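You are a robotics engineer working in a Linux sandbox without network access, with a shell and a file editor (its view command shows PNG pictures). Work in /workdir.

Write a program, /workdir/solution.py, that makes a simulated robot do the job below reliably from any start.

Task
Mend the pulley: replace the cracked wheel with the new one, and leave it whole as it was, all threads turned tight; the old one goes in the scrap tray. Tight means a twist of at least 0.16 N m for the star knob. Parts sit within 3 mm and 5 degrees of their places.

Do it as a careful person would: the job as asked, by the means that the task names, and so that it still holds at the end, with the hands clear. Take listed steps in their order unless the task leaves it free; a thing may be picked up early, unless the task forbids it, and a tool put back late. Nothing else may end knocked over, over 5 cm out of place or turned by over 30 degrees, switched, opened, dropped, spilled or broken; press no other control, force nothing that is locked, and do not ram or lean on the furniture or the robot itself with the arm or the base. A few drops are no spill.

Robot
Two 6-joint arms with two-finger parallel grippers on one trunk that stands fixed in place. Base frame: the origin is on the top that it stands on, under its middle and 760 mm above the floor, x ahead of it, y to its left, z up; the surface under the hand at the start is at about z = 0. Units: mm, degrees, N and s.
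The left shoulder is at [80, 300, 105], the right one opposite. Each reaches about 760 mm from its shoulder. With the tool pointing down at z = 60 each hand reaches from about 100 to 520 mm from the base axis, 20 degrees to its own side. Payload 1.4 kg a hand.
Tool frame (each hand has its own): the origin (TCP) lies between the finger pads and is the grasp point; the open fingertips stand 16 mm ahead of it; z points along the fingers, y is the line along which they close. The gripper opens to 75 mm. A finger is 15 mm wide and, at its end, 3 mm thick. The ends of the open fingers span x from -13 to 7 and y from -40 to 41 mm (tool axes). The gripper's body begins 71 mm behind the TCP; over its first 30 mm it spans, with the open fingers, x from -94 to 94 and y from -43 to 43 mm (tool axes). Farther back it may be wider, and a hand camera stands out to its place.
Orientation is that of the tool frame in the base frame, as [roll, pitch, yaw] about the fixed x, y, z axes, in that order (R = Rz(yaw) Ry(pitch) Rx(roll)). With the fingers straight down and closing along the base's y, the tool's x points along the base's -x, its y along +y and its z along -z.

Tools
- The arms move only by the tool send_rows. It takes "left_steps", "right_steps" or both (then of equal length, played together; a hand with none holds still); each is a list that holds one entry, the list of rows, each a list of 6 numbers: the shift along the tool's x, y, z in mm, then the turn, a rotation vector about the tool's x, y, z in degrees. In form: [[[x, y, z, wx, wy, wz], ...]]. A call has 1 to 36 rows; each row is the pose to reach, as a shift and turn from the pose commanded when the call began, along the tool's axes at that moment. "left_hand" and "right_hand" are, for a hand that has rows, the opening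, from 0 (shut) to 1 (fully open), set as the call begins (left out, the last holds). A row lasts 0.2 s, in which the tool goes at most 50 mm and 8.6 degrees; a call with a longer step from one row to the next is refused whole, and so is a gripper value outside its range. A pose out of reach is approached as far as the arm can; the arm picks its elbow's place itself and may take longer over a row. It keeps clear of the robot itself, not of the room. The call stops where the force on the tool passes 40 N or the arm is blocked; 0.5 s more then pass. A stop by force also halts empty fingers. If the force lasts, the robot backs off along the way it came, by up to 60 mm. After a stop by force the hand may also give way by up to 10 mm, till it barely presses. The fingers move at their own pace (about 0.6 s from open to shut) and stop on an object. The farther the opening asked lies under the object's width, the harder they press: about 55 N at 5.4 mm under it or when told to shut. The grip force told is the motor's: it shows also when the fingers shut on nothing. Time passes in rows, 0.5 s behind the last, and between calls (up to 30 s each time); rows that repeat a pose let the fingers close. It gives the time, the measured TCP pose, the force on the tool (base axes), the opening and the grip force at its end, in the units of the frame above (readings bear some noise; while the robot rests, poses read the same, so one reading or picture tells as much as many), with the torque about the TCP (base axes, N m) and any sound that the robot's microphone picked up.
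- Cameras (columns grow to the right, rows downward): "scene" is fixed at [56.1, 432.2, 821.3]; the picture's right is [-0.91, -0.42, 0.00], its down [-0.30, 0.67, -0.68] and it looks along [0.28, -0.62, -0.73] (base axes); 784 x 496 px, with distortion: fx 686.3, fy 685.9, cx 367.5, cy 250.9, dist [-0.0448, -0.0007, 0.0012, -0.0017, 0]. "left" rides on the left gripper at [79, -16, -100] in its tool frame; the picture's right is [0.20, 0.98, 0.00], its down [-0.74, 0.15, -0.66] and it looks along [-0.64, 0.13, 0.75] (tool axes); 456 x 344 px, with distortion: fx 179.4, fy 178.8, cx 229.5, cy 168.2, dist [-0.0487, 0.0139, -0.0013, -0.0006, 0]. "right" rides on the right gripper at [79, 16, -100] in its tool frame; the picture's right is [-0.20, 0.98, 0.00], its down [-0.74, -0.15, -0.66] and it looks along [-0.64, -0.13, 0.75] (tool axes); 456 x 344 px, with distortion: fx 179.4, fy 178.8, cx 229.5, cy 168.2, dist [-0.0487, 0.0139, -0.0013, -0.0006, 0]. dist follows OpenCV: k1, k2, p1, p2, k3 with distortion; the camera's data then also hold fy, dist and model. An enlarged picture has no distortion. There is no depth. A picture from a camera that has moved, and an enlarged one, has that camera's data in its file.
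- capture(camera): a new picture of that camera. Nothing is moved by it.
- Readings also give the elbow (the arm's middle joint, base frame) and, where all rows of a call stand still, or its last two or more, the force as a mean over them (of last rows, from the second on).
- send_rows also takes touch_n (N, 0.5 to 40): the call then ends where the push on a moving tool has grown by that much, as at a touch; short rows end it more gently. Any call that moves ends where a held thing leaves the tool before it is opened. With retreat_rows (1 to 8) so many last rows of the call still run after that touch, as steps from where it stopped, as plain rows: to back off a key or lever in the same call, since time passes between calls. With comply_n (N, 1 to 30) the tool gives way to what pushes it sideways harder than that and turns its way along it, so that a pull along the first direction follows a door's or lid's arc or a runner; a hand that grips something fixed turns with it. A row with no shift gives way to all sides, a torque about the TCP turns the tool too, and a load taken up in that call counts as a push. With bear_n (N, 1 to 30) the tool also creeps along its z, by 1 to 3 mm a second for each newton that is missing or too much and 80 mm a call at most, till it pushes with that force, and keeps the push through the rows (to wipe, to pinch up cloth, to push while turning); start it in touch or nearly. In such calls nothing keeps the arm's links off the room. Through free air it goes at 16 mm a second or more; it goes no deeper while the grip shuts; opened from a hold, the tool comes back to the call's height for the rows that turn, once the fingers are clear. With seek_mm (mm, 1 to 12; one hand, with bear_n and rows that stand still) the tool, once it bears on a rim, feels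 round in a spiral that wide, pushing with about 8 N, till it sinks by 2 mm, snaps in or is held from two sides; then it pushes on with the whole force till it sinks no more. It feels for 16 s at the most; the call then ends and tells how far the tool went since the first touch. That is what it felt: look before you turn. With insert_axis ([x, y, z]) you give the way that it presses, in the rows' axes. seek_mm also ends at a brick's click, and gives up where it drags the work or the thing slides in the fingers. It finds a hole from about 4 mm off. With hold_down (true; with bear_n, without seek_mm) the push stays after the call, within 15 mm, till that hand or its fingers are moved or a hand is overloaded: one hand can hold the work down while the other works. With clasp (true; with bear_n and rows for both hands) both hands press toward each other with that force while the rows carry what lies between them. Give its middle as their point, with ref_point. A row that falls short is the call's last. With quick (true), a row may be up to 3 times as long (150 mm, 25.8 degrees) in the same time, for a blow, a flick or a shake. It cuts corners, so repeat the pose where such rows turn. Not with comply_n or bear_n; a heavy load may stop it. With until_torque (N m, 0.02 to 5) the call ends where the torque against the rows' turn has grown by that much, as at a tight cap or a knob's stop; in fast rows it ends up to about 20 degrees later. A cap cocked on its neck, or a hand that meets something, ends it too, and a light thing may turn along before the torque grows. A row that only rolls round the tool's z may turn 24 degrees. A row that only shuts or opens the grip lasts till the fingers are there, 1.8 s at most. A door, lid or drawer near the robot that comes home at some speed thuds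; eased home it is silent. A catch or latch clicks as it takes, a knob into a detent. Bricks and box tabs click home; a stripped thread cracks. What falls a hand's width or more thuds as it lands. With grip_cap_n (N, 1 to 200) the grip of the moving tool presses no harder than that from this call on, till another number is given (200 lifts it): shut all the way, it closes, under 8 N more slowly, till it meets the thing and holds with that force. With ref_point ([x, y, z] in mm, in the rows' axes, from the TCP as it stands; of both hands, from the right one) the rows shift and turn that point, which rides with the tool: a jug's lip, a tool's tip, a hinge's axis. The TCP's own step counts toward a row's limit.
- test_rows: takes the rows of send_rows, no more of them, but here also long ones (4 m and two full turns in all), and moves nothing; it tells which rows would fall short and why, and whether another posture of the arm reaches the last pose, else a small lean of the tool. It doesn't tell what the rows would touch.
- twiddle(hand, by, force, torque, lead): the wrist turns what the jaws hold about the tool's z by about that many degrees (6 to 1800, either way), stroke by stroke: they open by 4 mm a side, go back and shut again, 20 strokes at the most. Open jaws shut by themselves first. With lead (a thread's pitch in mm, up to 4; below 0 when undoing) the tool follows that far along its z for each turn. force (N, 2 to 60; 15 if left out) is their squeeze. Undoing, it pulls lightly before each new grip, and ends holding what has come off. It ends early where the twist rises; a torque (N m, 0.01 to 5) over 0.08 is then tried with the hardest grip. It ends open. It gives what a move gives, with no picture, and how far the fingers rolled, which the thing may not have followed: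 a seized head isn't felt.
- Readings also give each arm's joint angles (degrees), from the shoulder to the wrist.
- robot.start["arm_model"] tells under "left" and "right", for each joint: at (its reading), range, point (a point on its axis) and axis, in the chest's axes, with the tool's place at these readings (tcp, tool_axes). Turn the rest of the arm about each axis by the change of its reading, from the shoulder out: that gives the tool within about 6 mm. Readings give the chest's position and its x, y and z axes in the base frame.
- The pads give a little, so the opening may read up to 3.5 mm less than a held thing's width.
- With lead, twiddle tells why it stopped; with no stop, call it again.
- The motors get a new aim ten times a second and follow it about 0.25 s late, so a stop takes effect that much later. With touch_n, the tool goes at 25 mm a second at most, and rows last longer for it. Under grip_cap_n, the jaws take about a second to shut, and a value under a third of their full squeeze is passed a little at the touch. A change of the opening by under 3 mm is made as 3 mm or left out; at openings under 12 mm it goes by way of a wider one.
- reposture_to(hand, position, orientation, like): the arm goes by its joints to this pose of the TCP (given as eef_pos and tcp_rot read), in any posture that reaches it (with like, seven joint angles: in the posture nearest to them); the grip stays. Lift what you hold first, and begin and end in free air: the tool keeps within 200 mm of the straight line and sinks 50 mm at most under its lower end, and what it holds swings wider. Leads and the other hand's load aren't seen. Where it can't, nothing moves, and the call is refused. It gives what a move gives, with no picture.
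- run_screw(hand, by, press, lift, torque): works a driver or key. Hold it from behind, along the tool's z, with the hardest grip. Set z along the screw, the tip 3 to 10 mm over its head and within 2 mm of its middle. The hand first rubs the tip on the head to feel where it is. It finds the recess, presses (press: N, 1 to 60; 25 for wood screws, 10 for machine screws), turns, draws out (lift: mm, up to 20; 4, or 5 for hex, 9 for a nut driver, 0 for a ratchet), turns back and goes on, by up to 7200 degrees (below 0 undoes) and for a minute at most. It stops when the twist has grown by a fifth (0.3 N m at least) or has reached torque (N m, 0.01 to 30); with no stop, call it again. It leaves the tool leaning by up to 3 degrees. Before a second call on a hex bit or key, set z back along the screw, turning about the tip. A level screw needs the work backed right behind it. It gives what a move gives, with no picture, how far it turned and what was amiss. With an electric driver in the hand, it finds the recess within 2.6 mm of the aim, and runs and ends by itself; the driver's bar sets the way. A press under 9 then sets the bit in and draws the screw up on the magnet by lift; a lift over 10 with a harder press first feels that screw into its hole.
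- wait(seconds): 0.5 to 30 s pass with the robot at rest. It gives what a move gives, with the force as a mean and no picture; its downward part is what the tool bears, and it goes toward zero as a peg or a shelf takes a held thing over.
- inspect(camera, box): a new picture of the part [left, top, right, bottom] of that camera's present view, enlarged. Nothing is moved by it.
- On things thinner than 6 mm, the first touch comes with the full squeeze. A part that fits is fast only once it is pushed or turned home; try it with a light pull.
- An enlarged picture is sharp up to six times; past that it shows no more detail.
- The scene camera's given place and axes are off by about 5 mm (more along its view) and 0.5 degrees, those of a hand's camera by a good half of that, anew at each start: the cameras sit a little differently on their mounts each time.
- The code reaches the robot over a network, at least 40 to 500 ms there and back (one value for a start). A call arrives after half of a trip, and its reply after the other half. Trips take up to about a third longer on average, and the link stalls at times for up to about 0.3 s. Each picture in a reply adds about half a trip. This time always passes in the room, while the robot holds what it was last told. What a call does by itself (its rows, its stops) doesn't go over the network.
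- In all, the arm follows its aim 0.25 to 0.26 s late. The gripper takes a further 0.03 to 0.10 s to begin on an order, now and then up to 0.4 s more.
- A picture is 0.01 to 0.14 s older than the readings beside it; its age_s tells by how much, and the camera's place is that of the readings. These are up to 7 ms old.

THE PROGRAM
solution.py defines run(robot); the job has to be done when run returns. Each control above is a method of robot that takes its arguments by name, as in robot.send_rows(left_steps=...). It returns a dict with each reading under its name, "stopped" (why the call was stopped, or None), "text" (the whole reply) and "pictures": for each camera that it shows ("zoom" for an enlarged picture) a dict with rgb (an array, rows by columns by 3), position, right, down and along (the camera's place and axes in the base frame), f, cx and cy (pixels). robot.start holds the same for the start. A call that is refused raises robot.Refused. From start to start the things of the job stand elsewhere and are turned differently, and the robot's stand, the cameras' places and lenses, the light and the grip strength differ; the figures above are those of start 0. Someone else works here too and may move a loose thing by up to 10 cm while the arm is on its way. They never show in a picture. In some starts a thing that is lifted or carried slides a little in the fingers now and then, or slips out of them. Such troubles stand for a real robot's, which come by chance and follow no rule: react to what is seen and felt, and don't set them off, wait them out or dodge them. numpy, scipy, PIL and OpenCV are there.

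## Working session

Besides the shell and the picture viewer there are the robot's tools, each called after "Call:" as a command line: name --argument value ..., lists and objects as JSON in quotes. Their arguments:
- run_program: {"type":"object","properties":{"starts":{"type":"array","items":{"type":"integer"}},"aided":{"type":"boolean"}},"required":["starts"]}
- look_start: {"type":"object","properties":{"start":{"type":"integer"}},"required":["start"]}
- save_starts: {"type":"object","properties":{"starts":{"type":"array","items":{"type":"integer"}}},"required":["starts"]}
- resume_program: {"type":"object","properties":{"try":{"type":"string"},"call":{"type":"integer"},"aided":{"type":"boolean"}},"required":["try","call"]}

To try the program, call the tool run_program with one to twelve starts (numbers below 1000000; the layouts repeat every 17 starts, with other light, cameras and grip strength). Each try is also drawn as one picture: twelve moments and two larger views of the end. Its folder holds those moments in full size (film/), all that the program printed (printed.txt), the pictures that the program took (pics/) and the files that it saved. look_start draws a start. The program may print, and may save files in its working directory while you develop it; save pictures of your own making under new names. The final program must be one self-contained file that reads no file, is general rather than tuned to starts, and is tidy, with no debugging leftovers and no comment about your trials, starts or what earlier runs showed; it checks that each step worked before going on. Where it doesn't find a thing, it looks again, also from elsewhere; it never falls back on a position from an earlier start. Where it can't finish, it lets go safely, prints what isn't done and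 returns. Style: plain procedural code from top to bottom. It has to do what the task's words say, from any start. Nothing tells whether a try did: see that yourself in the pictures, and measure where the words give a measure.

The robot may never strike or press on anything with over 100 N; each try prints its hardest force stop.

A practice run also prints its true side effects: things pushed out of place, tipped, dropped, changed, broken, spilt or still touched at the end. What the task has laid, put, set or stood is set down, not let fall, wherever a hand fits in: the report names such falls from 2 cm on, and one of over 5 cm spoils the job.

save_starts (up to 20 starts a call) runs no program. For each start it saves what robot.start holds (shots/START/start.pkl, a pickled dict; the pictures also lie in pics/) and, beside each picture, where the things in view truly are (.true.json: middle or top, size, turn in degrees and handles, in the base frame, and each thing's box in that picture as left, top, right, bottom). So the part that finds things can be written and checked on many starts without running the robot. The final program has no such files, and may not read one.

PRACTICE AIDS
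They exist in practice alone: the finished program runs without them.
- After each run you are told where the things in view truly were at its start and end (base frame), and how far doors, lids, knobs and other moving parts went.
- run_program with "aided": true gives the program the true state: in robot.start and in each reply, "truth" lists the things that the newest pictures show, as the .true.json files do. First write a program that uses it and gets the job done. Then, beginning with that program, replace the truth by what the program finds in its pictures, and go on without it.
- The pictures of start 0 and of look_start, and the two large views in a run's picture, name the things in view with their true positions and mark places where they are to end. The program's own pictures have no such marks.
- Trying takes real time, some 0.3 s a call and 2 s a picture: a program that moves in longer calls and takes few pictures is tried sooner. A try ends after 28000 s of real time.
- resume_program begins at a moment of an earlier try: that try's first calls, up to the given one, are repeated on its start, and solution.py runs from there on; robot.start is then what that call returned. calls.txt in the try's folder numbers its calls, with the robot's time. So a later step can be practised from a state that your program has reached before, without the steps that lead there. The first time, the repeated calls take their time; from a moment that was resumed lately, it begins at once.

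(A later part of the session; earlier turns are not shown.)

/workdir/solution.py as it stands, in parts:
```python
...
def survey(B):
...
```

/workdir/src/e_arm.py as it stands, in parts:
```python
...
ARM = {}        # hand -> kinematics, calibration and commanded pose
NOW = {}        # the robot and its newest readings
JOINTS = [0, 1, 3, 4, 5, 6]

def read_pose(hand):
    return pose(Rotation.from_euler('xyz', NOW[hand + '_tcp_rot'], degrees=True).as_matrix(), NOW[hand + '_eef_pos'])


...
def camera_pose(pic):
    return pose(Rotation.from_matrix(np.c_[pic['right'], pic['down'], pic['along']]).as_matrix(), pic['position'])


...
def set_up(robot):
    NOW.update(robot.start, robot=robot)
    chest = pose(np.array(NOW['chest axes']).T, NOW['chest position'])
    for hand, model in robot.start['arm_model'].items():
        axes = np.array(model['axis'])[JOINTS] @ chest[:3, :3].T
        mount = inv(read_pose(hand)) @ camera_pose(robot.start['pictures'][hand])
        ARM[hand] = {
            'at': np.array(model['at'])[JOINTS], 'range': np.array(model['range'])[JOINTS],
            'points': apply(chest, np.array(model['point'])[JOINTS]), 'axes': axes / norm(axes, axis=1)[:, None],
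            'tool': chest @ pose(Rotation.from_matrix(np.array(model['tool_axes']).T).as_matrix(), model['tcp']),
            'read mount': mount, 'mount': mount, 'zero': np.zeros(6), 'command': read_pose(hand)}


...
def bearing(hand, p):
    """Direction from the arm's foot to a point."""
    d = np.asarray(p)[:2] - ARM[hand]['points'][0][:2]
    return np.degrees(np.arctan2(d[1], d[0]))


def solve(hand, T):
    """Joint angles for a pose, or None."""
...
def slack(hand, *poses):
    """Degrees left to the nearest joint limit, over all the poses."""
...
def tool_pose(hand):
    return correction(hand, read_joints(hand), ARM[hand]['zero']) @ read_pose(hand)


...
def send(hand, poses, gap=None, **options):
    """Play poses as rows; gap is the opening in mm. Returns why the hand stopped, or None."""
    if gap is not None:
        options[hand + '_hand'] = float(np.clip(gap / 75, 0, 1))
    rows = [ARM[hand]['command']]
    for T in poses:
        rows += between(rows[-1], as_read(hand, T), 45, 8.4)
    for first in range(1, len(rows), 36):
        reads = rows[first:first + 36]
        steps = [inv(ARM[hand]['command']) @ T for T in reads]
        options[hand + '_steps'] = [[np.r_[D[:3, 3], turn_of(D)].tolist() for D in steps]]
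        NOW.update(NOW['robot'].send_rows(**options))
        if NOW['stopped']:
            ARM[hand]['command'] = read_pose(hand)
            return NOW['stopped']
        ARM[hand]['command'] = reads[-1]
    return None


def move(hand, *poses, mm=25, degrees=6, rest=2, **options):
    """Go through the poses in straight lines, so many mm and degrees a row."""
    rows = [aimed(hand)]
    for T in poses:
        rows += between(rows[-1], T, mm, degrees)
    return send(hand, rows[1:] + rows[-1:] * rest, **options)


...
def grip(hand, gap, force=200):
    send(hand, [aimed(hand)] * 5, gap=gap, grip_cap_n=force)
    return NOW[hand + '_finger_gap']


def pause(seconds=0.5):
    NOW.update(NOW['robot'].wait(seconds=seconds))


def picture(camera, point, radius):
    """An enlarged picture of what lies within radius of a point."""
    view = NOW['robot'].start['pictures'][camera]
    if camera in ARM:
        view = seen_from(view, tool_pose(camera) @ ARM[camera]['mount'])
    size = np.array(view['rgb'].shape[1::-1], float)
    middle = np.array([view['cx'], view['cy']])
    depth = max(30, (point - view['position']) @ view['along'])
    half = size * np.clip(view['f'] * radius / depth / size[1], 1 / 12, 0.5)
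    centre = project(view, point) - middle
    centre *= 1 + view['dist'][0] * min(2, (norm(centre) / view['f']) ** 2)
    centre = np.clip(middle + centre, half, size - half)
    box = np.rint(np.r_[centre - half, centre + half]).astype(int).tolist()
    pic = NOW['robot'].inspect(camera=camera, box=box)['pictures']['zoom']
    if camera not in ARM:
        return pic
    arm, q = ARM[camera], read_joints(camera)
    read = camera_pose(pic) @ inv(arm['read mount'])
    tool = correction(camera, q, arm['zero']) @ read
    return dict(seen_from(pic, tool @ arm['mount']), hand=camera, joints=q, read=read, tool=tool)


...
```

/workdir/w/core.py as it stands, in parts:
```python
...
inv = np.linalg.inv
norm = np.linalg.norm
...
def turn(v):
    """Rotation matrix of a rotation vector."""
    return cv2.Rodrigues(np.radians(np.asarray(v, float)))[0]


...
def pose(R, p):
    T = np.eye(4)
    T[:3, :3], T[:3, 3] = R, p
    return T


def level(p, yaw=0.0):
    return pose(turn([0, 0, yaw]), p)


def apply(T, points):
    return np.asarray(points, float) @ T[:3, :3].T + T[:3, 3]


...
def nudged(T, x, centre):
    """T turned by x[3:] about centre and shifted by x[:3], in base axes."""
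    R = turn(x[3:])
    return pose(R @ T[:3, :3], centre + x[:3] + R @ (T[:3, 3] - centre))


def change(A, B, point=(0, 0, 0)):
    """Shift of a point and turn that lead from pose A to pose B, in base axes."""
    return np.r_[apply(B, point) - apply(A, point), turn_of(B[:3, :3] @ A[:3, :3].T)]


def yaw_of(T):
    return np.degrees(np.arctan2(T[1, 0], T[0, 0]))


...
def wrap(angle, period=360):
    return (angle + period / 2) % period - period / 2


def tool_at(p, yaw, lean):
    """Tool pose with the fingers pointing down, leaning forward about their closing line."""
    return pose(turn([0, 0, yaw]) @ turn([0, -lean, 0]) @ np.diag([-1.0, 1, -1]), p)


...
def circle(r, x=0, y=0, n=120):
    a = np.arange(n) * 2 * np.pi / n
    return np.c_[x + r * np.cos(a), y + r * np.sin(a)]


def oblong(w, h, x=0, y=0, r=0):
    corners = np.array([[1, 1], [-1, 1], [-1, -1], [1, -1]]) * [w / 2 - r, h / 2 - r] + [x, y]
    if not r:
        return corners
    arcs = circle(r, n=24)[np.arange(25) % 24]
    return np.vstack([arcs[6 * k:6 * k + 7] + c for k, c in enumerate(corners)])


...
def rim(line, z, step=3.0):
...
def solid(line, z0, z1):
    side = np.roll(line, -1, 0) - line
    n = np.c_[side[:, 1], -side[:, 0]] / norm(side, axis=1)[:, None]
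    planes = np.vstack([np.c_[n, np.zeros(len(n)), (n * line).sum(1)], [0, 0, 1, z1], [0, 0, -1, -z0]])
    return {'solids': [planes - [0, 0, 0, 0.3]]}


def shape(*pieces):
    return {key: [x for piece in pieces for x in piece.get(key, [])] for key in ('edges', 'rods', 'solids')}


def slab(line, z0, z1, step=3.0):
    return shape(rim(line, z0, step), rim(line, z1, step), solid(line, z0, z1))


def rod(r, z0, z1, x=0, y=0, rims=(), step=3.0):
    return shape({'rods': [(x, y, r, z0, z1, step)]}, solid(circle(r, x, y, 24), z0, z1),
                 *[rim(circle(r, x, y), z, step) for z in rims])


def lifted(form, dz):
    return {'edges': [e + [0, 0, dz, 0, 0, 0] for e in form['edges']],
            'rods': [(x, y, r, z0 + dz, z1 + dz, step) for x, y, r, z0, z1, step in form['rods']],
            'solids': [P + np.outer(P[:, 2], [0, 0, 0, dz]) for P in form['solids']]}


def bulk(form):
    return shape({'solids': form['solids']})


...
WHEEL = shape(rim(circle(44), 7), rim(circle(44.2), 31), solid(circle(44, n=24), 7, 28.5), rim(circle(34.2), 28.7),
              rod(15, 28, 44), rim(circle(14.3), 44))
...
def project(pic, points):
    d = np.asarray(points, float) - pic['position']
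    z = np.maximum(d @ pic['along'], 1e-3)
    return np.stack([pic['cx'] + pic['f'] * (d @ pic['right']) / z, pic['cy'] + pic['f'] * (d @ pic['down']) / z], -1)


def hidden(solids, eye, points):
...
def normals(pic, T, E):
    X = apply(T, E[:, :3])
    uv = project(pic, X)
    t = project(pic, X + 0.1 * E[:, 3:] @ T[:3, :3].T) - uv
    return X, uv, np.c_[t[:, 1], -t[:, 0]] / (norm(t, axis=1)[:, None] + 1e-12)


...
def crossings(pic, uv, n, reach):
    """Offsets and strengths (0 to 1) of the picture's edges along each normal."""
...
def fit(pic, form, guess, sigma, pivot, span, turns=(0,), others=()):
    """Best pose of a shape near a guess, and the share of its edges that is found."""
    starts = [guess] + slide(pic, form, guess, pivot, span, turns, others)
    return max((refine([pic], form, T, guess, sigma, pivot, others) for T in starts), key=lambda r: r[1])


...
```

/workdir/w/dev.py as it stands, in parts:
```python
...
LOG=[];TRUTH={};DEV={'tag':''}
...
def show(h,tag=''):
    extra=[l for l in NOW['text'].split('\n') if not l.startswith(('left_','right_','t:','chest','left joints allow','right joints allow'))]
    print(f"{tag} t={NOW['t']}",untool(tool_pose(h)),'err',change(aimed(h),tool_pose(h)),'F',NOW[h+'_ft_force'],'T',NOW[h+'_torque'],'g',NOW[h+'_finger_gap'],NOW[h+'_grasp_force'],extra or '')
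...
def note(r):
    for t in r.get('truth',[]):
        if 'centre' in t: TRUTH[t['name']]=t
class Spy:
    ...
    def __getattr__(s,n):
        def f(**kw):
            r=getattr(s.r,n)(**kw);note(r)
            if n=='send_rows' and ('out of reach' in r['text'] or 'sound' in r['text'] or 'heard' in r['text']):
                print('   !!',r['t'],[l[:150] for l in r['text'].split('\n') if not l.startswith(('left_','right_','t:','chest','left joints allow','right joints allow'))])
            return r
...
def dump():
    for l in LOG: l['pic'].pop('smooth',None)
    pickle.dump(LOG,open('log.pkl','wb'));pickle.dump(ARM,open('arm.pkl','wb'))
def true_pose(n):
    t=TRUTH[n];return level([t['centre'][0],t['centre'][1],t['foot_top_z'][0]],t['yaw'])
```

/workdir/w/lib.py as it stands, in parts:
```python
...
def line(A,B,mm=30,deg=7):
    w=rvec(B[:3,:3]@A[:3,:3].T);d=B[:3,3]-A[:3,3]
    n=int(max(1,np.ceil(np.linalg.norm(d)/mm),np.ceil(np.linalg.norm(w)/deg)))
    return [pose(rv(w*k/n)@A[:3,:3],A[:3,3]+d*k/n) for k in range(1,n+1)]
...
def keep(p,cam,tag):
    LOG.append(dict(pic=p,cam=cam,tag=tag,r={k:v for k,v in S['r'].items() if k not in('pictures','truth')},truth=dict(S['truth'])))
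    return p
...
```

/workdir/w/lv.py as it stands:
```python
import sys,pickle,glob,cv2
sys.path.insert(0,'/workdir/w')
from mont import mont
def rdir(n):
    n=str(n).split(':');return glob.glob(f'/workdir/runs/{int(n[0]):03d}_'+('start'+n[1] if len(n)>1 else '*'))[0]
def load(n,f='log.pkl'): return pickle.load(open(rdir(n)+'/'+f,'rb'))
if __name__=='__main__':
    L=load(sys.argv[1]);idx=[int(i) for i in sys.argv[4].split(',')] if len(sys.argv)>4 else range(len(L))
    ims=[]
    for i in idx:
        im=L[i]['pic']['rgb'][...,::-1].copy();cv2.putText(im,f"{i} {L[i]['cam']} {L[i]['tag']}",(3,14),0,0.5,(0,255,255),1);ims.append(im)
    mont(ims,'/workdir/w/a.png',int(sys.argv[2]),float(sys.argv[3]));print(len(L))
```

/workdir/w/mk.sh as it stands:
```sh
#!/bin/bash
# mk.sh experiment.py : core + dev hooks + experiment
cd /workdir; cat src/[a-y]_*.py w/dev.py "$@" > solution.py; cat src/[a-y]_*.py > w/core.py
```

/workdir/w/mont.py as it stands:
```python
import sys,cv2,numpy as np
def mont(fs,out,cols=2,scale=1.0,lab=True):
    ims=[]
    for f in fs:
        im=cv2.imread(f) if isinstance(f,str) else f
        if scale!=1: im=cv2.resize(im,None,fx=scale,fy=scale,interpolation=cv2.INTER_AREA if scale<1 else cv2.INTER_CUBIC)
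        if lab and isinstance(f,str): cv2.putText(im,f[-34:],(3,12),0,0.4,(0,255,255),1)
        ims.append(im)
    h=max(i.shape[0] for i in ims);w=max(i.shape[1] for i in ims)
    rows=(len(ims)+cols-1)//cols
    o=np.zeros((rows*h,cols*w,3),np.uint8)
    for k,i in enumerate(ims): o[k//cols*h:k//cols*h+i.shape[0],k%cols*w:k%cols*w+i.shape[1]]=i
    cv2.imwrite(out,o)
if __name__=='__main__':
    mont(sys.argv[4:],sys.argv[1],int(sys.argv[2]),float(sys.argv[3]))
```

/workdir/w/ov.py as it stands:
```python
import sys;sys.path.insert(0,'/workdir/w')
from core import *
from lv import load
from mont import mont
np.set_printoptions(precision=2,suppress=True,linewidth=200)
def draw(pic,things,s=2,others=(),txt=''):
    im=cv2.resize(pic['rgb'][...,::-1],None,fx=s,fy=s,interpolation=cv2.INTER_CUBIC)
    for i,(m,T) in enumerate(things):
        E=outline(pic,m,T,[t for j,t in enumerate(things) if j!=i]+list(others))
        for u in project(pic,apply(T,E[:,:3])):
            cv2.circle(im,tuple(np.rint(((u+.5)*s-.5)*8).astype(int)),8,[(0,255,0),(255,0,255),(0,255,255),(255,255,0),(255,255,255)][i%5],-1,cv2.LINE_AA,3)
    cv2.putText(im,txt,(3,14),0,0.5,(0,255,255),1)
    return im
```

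View /workdir/w/a.png

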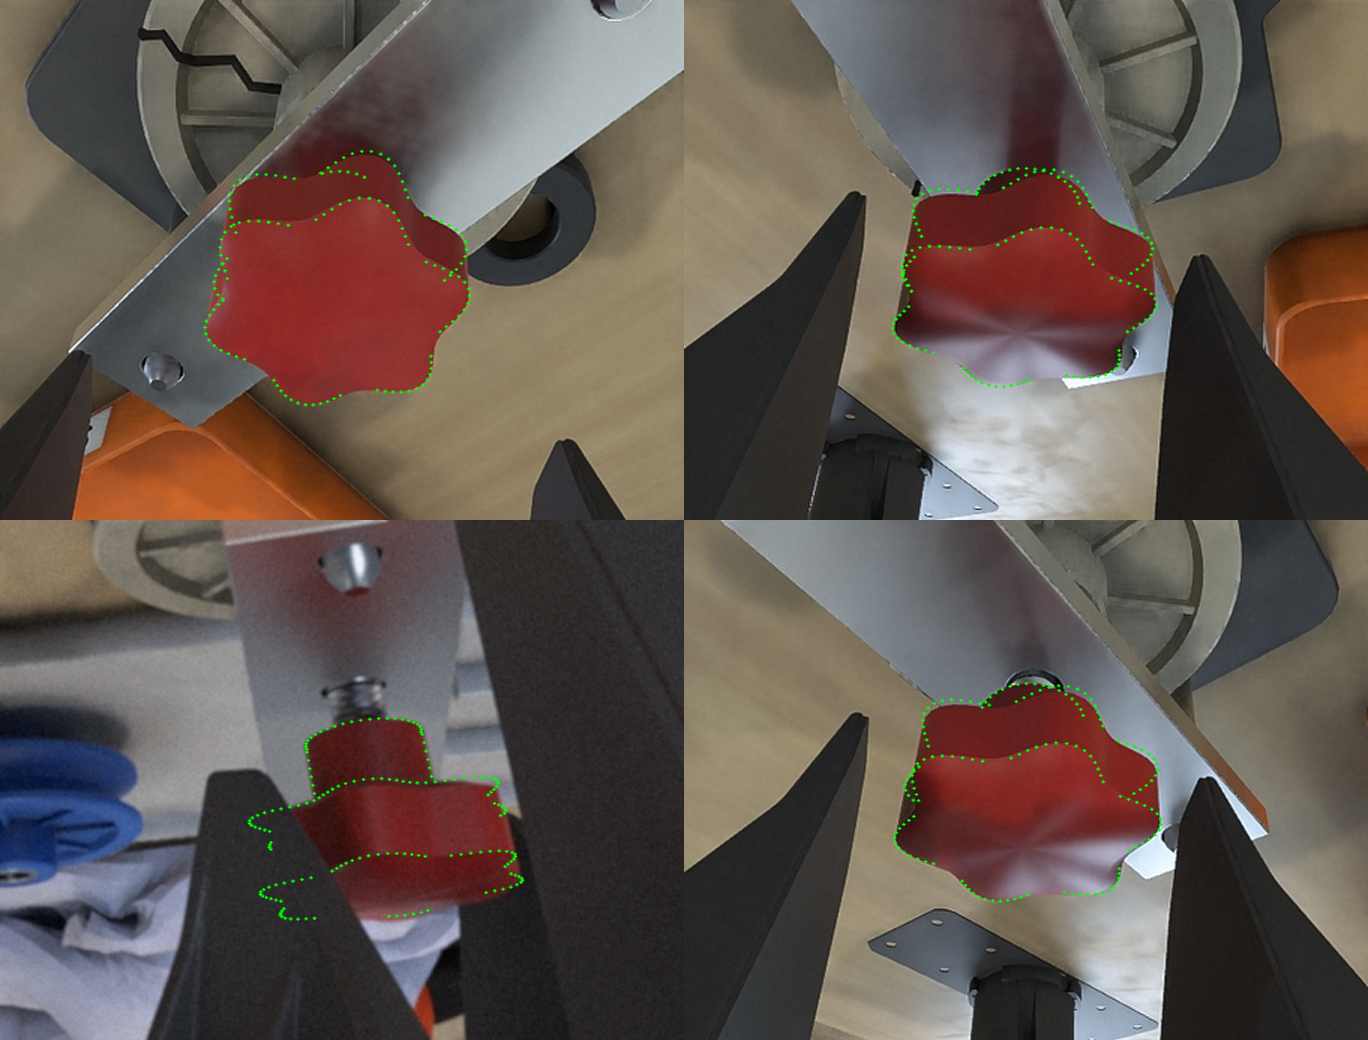

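```bash
cd /workdir; python3 - <<'E'
s=open('src/e_arm.py').read()
s=s.replace("NOW = {}        # the robot and its newest readings\n","CAMERA = {}     # camera -> its first picture\nNOW = {}        # the robot and its newest readings\n")
s=s.replace("    chest = pose(","    CAMERA.update(robot.start['pictures'])\n    chest = pose(")
s=s.replace("view = NOW['robot'].start['pictures'][camera]","view = CAMERA[camera]")
s=s.replace("""        ARM[hand]['command'] = reads[-1]
""","""        ARM[hand]['command'] = read_pose(hand) if 'out of reach' in NOW['text'] else reads[-1]
""")
open('src/e_arm.py','w').write(s)
s=open('w/dev.py').read()
s=s.replace("r=getattr(s.r,n)(**kw);note(r)","r=getattr(s.r,n)(**kw);note(r);DEV['calls']=DEV.get('calls',0)+1")
s+='''
def checkpoint(name,**extra):
    pause()
    st={k:globals()[k] for k in('ARM','CAMERA','WORLD','HELD','TRUTH') if k in globals()}
    pickle.dump((st,DEV['calls'],extra),open(f'cp_{name}.pkl','wb'));print('checkpoint',name,'call',DEV['calls'],'t',NOW['t'])
def restore(robot,path):
    st,n,extra=pickle.load(open(path,'rb'))
    for k,v in st.items(): globals()[k].update(v)
    DEV['calls']=n;NOW.update(robot.start,robot=Spy(robot));return extra
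'''
open('w/dev.py','w').write(s)
s=open('w/e1.py').read()
open('w/e0.py','w').write(s[:s.index('def run')])
E
cat > w/e1.py <<'E'
def orbit(h,X,rad,tag,views):
    way=bearing(h,X);DEV['tag']=tag
    for ry,lean,back,z in views:
        T=tool_at(np.r_[X[:2],z]-turn([0,0,way+ry])@[back,0,0],way+ry,lean)
        if slack(h,T)>4: move(h,T);pause();picture(h,X,rad)
def run(robot):
    set_up(Spy(robot));B=true_pose('pulley cover');B[2,3]=0
    try:
        B=survey(B);checkpoint('cal',B=B)
        h='left';DEV['tag']='finger'
        move('left',tool_at([250,130,150],0,0));move('right',tool_at([250,-20,150],90,45))
        for gap in (75,40,0):
            grip('left',gap,10);pause();picture('left',apply(tool_pose('left'),[0,0,-20]),200);picture('left',apply(tool_pose('left'),[0,0,0]),45)
            picture('right',apply(tool_pose('left'),[-20,0,-30]),80);LOG[-1]['other']=tool_pose('left')
        move('left',tool_at([250,130,150],90,0),gap=40);pause();picture('right',apply(tool_pose('left'),[-20,0,-30]),80);LOG[-1]['other']=tool_pose('left')
        grip('left',75)
        move('right',tool_at([B[0,3]+20,B[1,3]-190,150],45,20))
        X=true_pose('new wheel')[:3,3]+[0,0,25]
        orbit('left',X,70,'wheel',[(0,0,-40,120),(40,10,0,100),(-40,25,30,90),(0,35,60,70),(-80,0,0,110),(70,20,40,100),(0,20,0,100)])
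        P=true_pose('left pulley parts tray');X=apply(P,[0,-65,10])
        orbit('left',X,120,'tray',[(0,0,-40,120),(40,0,-20,130),(-40,0,-20,130),(-80,10,20,100)])
        way=bearing(h,B[:3,3])
        K=B@level([0,0,81],30)
        move(h,tool_at(K[:3,3]+[0,0,60],way,15));pause()
        for k in range(20):
            y0=way-60+wrap(yaw_of(K)-(way-60),60)
            at=lambda a,dz=0:tool_at(K[:3,3]+[0,0,22+dz],y0+a,15)
            if k==0: move(h,at(0,35),gap=62);move(h,at(0),mm=8)
            else: move(h,at(0),degrees=8)
            g=grip(h,0,25)
            send(h,[at(a,a/240) for a in range(8,121,8)]+[at(120,.5)]*2)
            if k%3==0: show(h,f'turned {k}')
            if k==19: break
            grip(h,60);K=level(K[:3,3]+[0,0,.5*(k<18)],yaw_of(K)-1)
        move(h,at(60));show(h,'mid');checkpoint('loose',B=B,K=K,G=at(60))
    finally: dump()
E
w/mk.sh w/e0.py w/e1.py
```

```text
(no output)
```

Call:
run_program --starts '[6]' --aided true

```text
start 6: the program ran to its end; ended at 423 s after 189 calls; force stops 0; side effects: pulley knob is still touched; picture: runs/008_start6/film.png
truly, at the start (base frame, mm): pulley block middle [247.0, -2.0, 48.0], turned -118.0 degrees; new wheel middle [396.0, 235.0, 26.0], turned -84.0 degrees; pulley cover middle [230.0, 7.0, 76.0], turned -118.0 degrees; star knob middle [230.0, 7.0, 95.0], turned -118.0 degrees; cracked wheel middle [230.0, 7.0, 38.0], turned -118.0 degrees; scrap tray top [319.0, -229.0, 4.0], turned -98.0 degrees; table box left latch middle [287.0, -377.0, 119.0], turned to 148.0 degrees (shut 0.0, open 150.0); left pulley parts tray middle [321.0, 227.0, 8.0], turned -84.0 degrees; scrap tray middle [319.0, -229.0, 17.0], turned -98.0 degrees; tee shirt middle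 [486.0, 510.0, 22.0], its own corners (two of the hem, then the upper outer ends) [[741.0, 396.0, 3.0], [740.0, 559.0, 9.0], [396.0, 605.0, 35.0], [385.0, 403.0, 46.0]], the middle of its top edge [265.0, 514.0, 8.0], 34% lying open; storage box middle [290.0, -550.0, 80.0], turned -89.0 degrees; table box carry handle middle [537.0, -540.0, 18.0], turned to -0.0 degrees (shut 0.0, open 92.0); box lid middle [550.0, -540.0, 7.0], turned -92.0 degrees; cable pulley leaflet middle [665.0, -14.0, 133.0], turned -85.0 degrees; green t-shirt middle [63.0, -530.0, 30.0], its own corners (two of the hem, then the upper outer ends) [[-14.0, -509.0, 2.0], [52.0, -559.0, 5.0], [51.0, -616.0, 1.0], [8.0, -441.0, 1.0]], the middle of its top edge [162.0, -555.0, 9.0], 18% lying open; shorts middle [489.0, 709.0, 10.0], its own corners (two of the hem, then the upper outer ends) [[227.0, 806.0, 2.0], [277.0, 575.0, 2.0], [742.0, 638.0, 14.0], [687.0, 836.0, 2.0]], the middle of its top edge [722.0, 720.0, 6.0], 49% lying open
truly, at the end (base frame, mm): pulley block middle [247.0, -2.0, 48.0], turned -118.0 degrees; new wheel middle [396.0, 235.0, 26.0], turned -84.0 degrees; pulley cover middle [231.0, 7.0, 76.0], turned -118.0 degrees; star knob middle [230.0, 7.0, 103.0], turned 39.0 degrees; cracked wheel middle [230.0, 7.0, 38.0], turned -118.0 degrees; scrap tray top [319.0, -229.0, 4.0], turned -98.0 degrees; scrap tray middle [319.0, -229.0, 17.0], turned -98.0 degrees; table box left latch middle [287.0, -377.0, 119.0], turned to 148.0 degrees (shut 0.0, open 150.0); left pulley parts tray middle [321.0, 227.0, 8.0], turned -84.0 degrees; storage box middle [290.0, -550.0, 80.0], turned -89.0 degrees; green t-shirt middle [63.0, -530.0, 30.0], its own corners (two of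 the hem, then the upper outer ends) [[-14.0, -509.0, 2.0], [52.0, -559.0, 5.0], [51.0, -616.0, 1.0], [8.0, -441.0, 1.0]], the middle of its top edge [162.0, -555.0, 9.0], 18% lying open; cable pulley leaflet middle [665.0, -14.0, 133.0], turned -85.0 degrees
truly, parts that move: table box left latch turns from 0 (shut) to 150 (open) degrees: 148 at the start, 148 to 148 on the way, 148 at the end; table box carry handle turns from 0 (shut) to 92 (open) degrees: -0 at the start, -0 to -0 on the way, -0 at the end; table box right latch turns from 0 (shut) to 150 (open) degrees: 148 at the start, 148 to 148 on the way, 148 at the end
cal 3.5181491374969482 [228.2   9.3   0. ] -117.6803569028344 [(array([ 0.2,  0.2,  0.7,  0.3,  1.6, -1.6]), array([-1.2, -1.4, -3.8, -0.2, -0.1,  0.1])), (array([ 1.6,  1. , -0.1, -0.5,  2.1, -1.5]), array([ 3.2, -2.8, -2.4,  0.1, -0.4, -0. ]))]
checkpoint cal call 53 t 88.9
   !! 113.0 ['left hand out of reach, approached as far as the arm can: row 15 (row 15: joint 6 at its end (1 is at the shoulder); short by 2.0 mm and 6.0 degrees)']
turned 0 t=181.6 [226.6   9.8 103.8 -27.8  14.3  -0.6] err [-1.6  0.6  0.4 -0.2  0.8 -0.2] F [-2.0, 3.4, -4.2] T [-0.06, -0.08, -0.06] g 42.2 22.7 
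turned 3 t=217.6 [227.7   9.3 106.2  29.2  14.4  -0. ] err [-0.5 -0.   1.3 -0.3  0.5 -0.1] F [-1.2, 3.3, 0.2] T [-0.2, -0.07, -0.05] g 42.2 23.9 
turned 6 t=255.1 [227.7   9.4 107.5  26.2  14.3  -0.2] err [-0.5  0.1  1.1 -0.4  0.6 -0.2] F [0.0, 2.5, -0.4] T [-0.03, 0.02, -0.08] g 42.2 23.6 
turned 9 t=292.4 [226.9   8.7 109.5  23.2  14.4   0. ] err [-1.3 -0.6  1.5 -0.2  0.5 -0.1] F [-2.4, 4.0, 0.3] T [-0.36, -0.1, -0.05] g 42.2 23.3 
turned 12 t=330.7 [227.5   8.9 110.9  20.2  14.7  -0.3] err [-0.7 -0.4  1.4 -0.4  0.2 -0.2] F [-1.0, 2.7, -0.1] T [0.0, -0.01, -0.04] g 42.2 23.5 
turned 15 t=368.5 [227.4   9.3 112.5  17.   14.4  -0.1] err [-0.9 -0.   1.6 -0.3  0.6 -0.4] F [1.1, -1.4, 1.7] T [0.01, 0.03, -0.05] g 42.2 23.8 
turned 18 t=406.2 [226.9   8.5 114.   14.4  14.3  -0.3] err [-1.4 -0.8  1.5 -0.4  0.6  0. ] F [-1.4, 2.8, -0.4] T [0.01, 0.0, -0.02] g 41.9 23.6 
mid t=421.9 [226.6   9.7 112.8 -45.1  14.6  -0.4] err [-1.6  0.4  0.8  0.   0.6  1.5] F [1.0, -2.6, 0.5] T [0.1, -0.06, 0.02] g 41.9 25.2 
checkpoint loose call 189 t 423.0
```

```bash
cd /workdir; ls runs/008_start6; cat > w/t6.py <<'E'
from ov import *
L=load(8);print([(i,l['cam'],l['tag']) for i,l in enumerate(L)][16:])
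def plane(p,T,ru,rv_,s=4,grid=10):
    u,v=np.meshgrid(np.arange(ru[0],ru[1],1/s),np.arange(rv_[0],rv_[1],1/s))
    m=project(p,apply(T,np.stack([u,v,0*u],-1))).astype(np.float32);im=cv2.remap(np.ascontiguousarray(p['rgb'][...,::-1]),m[...,0],m[...,1],cv2.INTER_CUBIC)
    im=(255*(im/255)**.6).astype(np.uint8);o=im.copy()
    for a in range(int(np.ceil(ru[0]/grid))*grid,ru[1],grid):
        x=int((a-ru[0])*s);cv2.line(o,(x,0),(x,im.shape[0]),(0,255,0),1)
        if a%20==0:[cv2.putText(i,str(a),(x,10),0,0.35,(0,255,255)) for i in(im,o)]
    for a in range(int(np.ceil(rv_[0]/grid))*grid,rv_[1],grid):
        y=int((a-rv_[0])*s);cv2.line(o,(0,y),(im.shape[1],y),(0,255,0),1)
        if a%20==0:[cv2.putText(i,str(a),(0,y),0,0.35,(0,255,255)) for i in(im,o)]
    return cv2.addWeighted(im,0.75,o,0.25,0)
if __name__=='__main__':
    XZ=pose(np.array([[1,0,0],[0,0,-1],[0,1,0.]]),[0,0,0]);YZ=pose(np.array([[0,0,1],[1,0,0],[0,1,0.]]),[0,0,0])
    a=plane(L[24]['pic'],L[24]['other']@XZ,(-75,40),(-65,25));b=plane(L[25]['pic'],L[25]['other']@YZ,(-57,57),(-65,25))
    mont([a,b]+[L[i]['pic']['rgb'][...,::-1] for i in(19,20,23,30)],'/workdir/w/a.png',3)
E
python3 w/t6.py
```

```text
arm.pkl
calls.txt
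cp_cal.pkl
cp_loose.pkl
film
film.png
log.pkl
pics
printed.txt
solution.py
[(16, 'left', 'finger'), (17, 'left', 'finger'), (18, 'right', 'finger'), (19, 'left', 'finger'), (20, 'left', 'finger'), (21, 'right', 'finger'), (22, 'left', 'finger'), (23, 'left', 'finger'), (24, 'right', 'finger'), (25, 'right', 'finger'), (26, 'left', 'wheel'), (27, 'left', 'wheel'), (28, 'left', 'wheel'), (29, 'left', 'wheel'), (30, 'left', 'wheel'), (31, 'left', 'wheel'), (32, 'left', 'tray'), (33, 'left', 'tray'), (34, 'left', 'tray'), (35, 'left', 'tray')]
```

View /workdir/w/a.png

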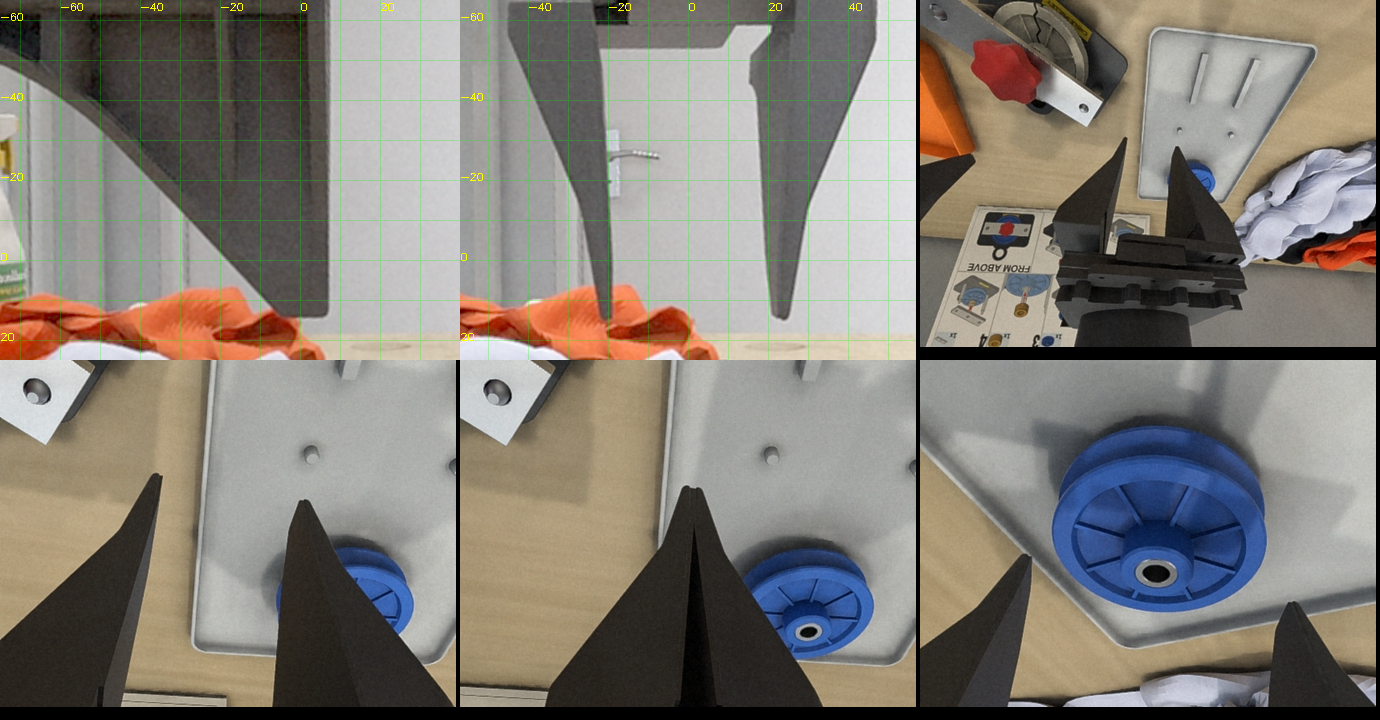

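```bash
cd /workdir; cat > w/dims.py <<'E'
from ov import *
def all_edges(form,eye):
    edges=list(form['edges'])
    for x,y,r,z0,z1,step in form['rods']:
        d=eye[:2]-[x,y];hs=np.outer(np.arange(z0+1,z1-.5,step),[0,0,1,0,0,0])
        for a in np.arctan2(d[1],d[0])+np.array([1,-1])*np.arccos(min(1,r/norm(d))): edges.append(hs+[x+r*np.cos(a),y+r*np.sin(a),0,0,0,1])
    return np.vstack(edges),np.concatenate([np.full(len(e),i) for i,e in enumerate(edges)])
def vis(pic,form,T,E,others):
    X=apply(T,E[:,:3]);uv=project(pic,X);h,w=pic['rgb'].shape[:2]
    ok=(uv>3).all(1)&(uv<[w-4,h-4]).all(1)&((X-pic['position'])@pic['along']>20)
    for o,U in [(form,T),*others]: ok&=~hidden(o['solids'],apply(inv(U),pic['position']),apply(inv(U)@T,E[:,:3]))
    return ok
def dims(views,make,P,sig=(100,)*6,rounds=2,reach=4,verbose=True):
    """views: [pic,T,others]; make(**P)->form"""
    P=dict(P);keys=list(P);P0=dict(P);K=len(keys);T0=[v[1] for v in views]
    for rnd in range(rounds):
        form=make(**P);forms=[make(**dict(P,**{k:P[k]+1e-5})) for k in keys];data=[]
        for (pic,T,others),Tp in zip(views,T0):
            eye=apply(inv(T),pic['position']);E,gid=all_edges(form,eye);ok=vis(pic,form,T,E,others)
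            X,uv,n=normals(pic,T,E[ok]);at,st=crossings(pic,uv,n,reach)
            r=X-pic['position'];z=(r@pic['along'])[:,None];a=n[:,:1]*pic['right']+n[:,1:]*pic['down']
            G=pic['f']/z*(a-(a*r).sum(1)[:,None]/z*pic['along']);A=np.c_[G,np.radians(np.cross(X-T[:3,3],G))]
            B=np.zeros((ok.sum(),K))
            for j,f in enumerate(forms):
                F=all_edges(f,eye)[0]
                if len(F)==len(E): B[:,j]=(G*(((F-E)[ok,:3]/1e-5)@T[:3,:3].T)).sum(1)
                else: print('count changed',keys[j])
            data.append([A,B,at,st,gid[ok],np.zeros(6),change(T,Tp)])
        y=np.zeros(K);W=np.diag(1/np.square(sig))
        for spread in [reach*.6,reach*.4,1.2,1,.8,.7,.7,.7]:
            H=np.eye(K)/4;b=-(y+[P[k]-P0[k] for k in keys])/4;keep=[];cnt=np.zeros((gid.max()+1,2))
            for A,B,at,st,g,x,x0 in data:
                d=at-(A@x+B@y)[:,None];p=st*np.exp(-.5*(d/spread)**2);k=np.arange(len(p)),p.argmax(1);w=.5*p[k]/(p[k]+.15);e=d[k]
                np.add.at(cnt,g,np.c_[np.ones(len(w)),(p[k]>.08)])
                AA=inv(A.T@(A*w[:,None])+W);AB=A.T@(B*w[:,None]);Ae=A.T@(w*e)+W@(x0-x)
                H+=B.T@(B*w[:,None])-AB.T@AA@AB;b+=B.T@(w*e)-AB.T@AA@Ae;keep.append((AA,AB,Ae))
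            dy=np.linalg.solve(H,b);y+=dy
            for D,(AA,AB,Ae) in zip(data,keep): D[5]+=AA@(Ae-AB@dy)
        for k,d in zip(keys,y): P[k]+=d
        for v,D in zip(views,data): v[1]=nudged(v[1],D[5],v[1][:3,3])
    sd=np.sqrt(np.diag(inv(H)))
    if verbose: print(', '.join(f'{k}={P[k]:.2f}({s:.2f})' for k,s in zip(keys,sd)));print('hits',' '.join(f'{i}:{c[1]/max(1,c[0]):.2f}/{c[0]:.0f}' for i,c in enumerate(cnt)))
    return P
def turned(form,yaw):
    R=turn([0,0,yaw])
    return {'edges':[np.c_[e[:,:3]@R.T,e[:,3:]@R.T] for e in form['edges']],'rods':form['rods'],'solids':[np.c_[P[:,:3]@R.T,P[:,3]] for P in form['solids']]}
E
cat > w/t7.py <<'E'
from dims import *
import pickle
out=pickle.load(open('w/cal.pkl','rb'));views=[]
for s in out:
    L=load(f'5:{s}')
    for l,o in zip(L,out[s]): views.append([l['pic'],o[3],()])
def st(r,d,d2):
    a=np.arange(120)*np.pi/10;return circle(1)*(r+d*np.cos(a)+d2*np.cos(2*a))[:,None]
def make(r0,d0,e0,z0,r1,d1,e1,z1,zp,zb,zc,rb):
    knob=shape(rod(rb,0,14,rims=[0],step=1.5),rim(st(r0,d0,e0),z0,1.47),rim(st(r1,d1,e1),z1,1.47),solid(circle(19,n=12),z0,z1))
    block=shape(slab(oblong(152,100,r=12),zb,zp),rim(oblong(50.4,11.3,0,-41.7),zp,2),rod(6.5,12,72,58,0,[12]),rod(6.5,12,72,-58,0,[12]))
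    cover=shape(slab(oblong(140,36),zc,8),rim(circle(5,58),8),rim(circle(5,-58),8))
    return shape(lifted(turned(knob,30),81),block,lifted(cover,72),bulk(lifted(WHEEL,16)))
dims(views,make,dict(r0=20.5,d0=2.5,e0=0,z0=14,r1=20.5,d1=2.5,e1=0,z1=26,zp=11.7,zb=2.5,zc=0,rb=10),rounds=3)
L=load(8);t=L[26]['truth']['new wheel'];views=[]
for i in range(26,32):
    p=L[i]['pic'];U,q=fit(p,WHEEL,level([*t['centre'][:2],4]),[8,8,5,.5,.5,.01],[0,0,30],12);views.append([p,U,()]);print(q,U[:3,3])
def mw(r0,z0,z0b,z1,ri,zi,rh,rt,rs,rb,z1b):
    return shape(rim(circle(r0),z0),rim(circle(44),z0b),rim(circle(44),z1b),rim(circle(44),z1),solid(circle(44,n=24),z1b,z1),solid(circle(44,n=24),z0,z0b),solid(circle(38,n=24),z0,z1),rim(circle(ri),z1+.01),rod(rh,31,44),rim(circle(rt),44),rim(circle(rs),44),rim(circle(rb),44))
P=dims(views,mw,dict(r0=44,z0=7,z0b=10,z1=31,ri=35,zi=0,rh=15,rt=14.5,rs=8.8,rb=5.6,z1b=28),sig=[5,5,5,.3,.3,.01],rounds=3)
mont([draw(v[0],[(mw(**P),v[1])],1.5) for v in views[2:]],'/workdir/w/a.png',2)
E
python3 w/t7.py
```

```text
r0=21.15(0.02), d0=1.95(0.02), e0=0.02(0.02), z0=14.73(0.03), r1=21.04(0.01), d1=1.98(0.01), e1=0.03(0.02), z1=25.51(0.02), zp=11.49(0.03), zb=2.43(0.06), zc=0.32(0.03), rb=10.80(0.03)
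hits 0:0.61/1849 1:0.83/5782 2:0.95/9216 3:0.94/4829 4:0.90/9612 5:0.99/3103 6:0.74/673 7:0.93/677 8:0.90/5262 9:0.91/9676 10:0.90/1892 11:0.91/1889 12:0.57/46 13:0.52/48 14:0.89/891 15:0.81/619 16:0.87/680 17:0.90/814
0.8451882845188284 [393.51 241.84   1.28]
0.8127659574468085 [392.73 239.91   1.75]
0.6832579185520362 [395.13 239.46   2.61]
0.8553191489361702 [392.24 238.8    0.87]
0.8016528925619835 [392.82 240.07   2.41]
0.8713692946058091 [393.52 240.47   1.36]
r0=44.44(0.49), z0=8.10(0.63), z0b=13.49(0.12), z1=31.81(0.07), ri=35.99(0.04), zi=0.00(2.00), rh=14.91(0.09), rt=15.09(0.06), rs=8.52(0.07), rb=5.44(0.07), z1b=29.66(0.11)
hits 0:0.37/41 1:0.97/250 2:0.88/276 3:0.96/542 4:0.92/438 5:0.87/186 6:1.00/120 7:1.00/120 8:1.00/24 9:0.96/24
```

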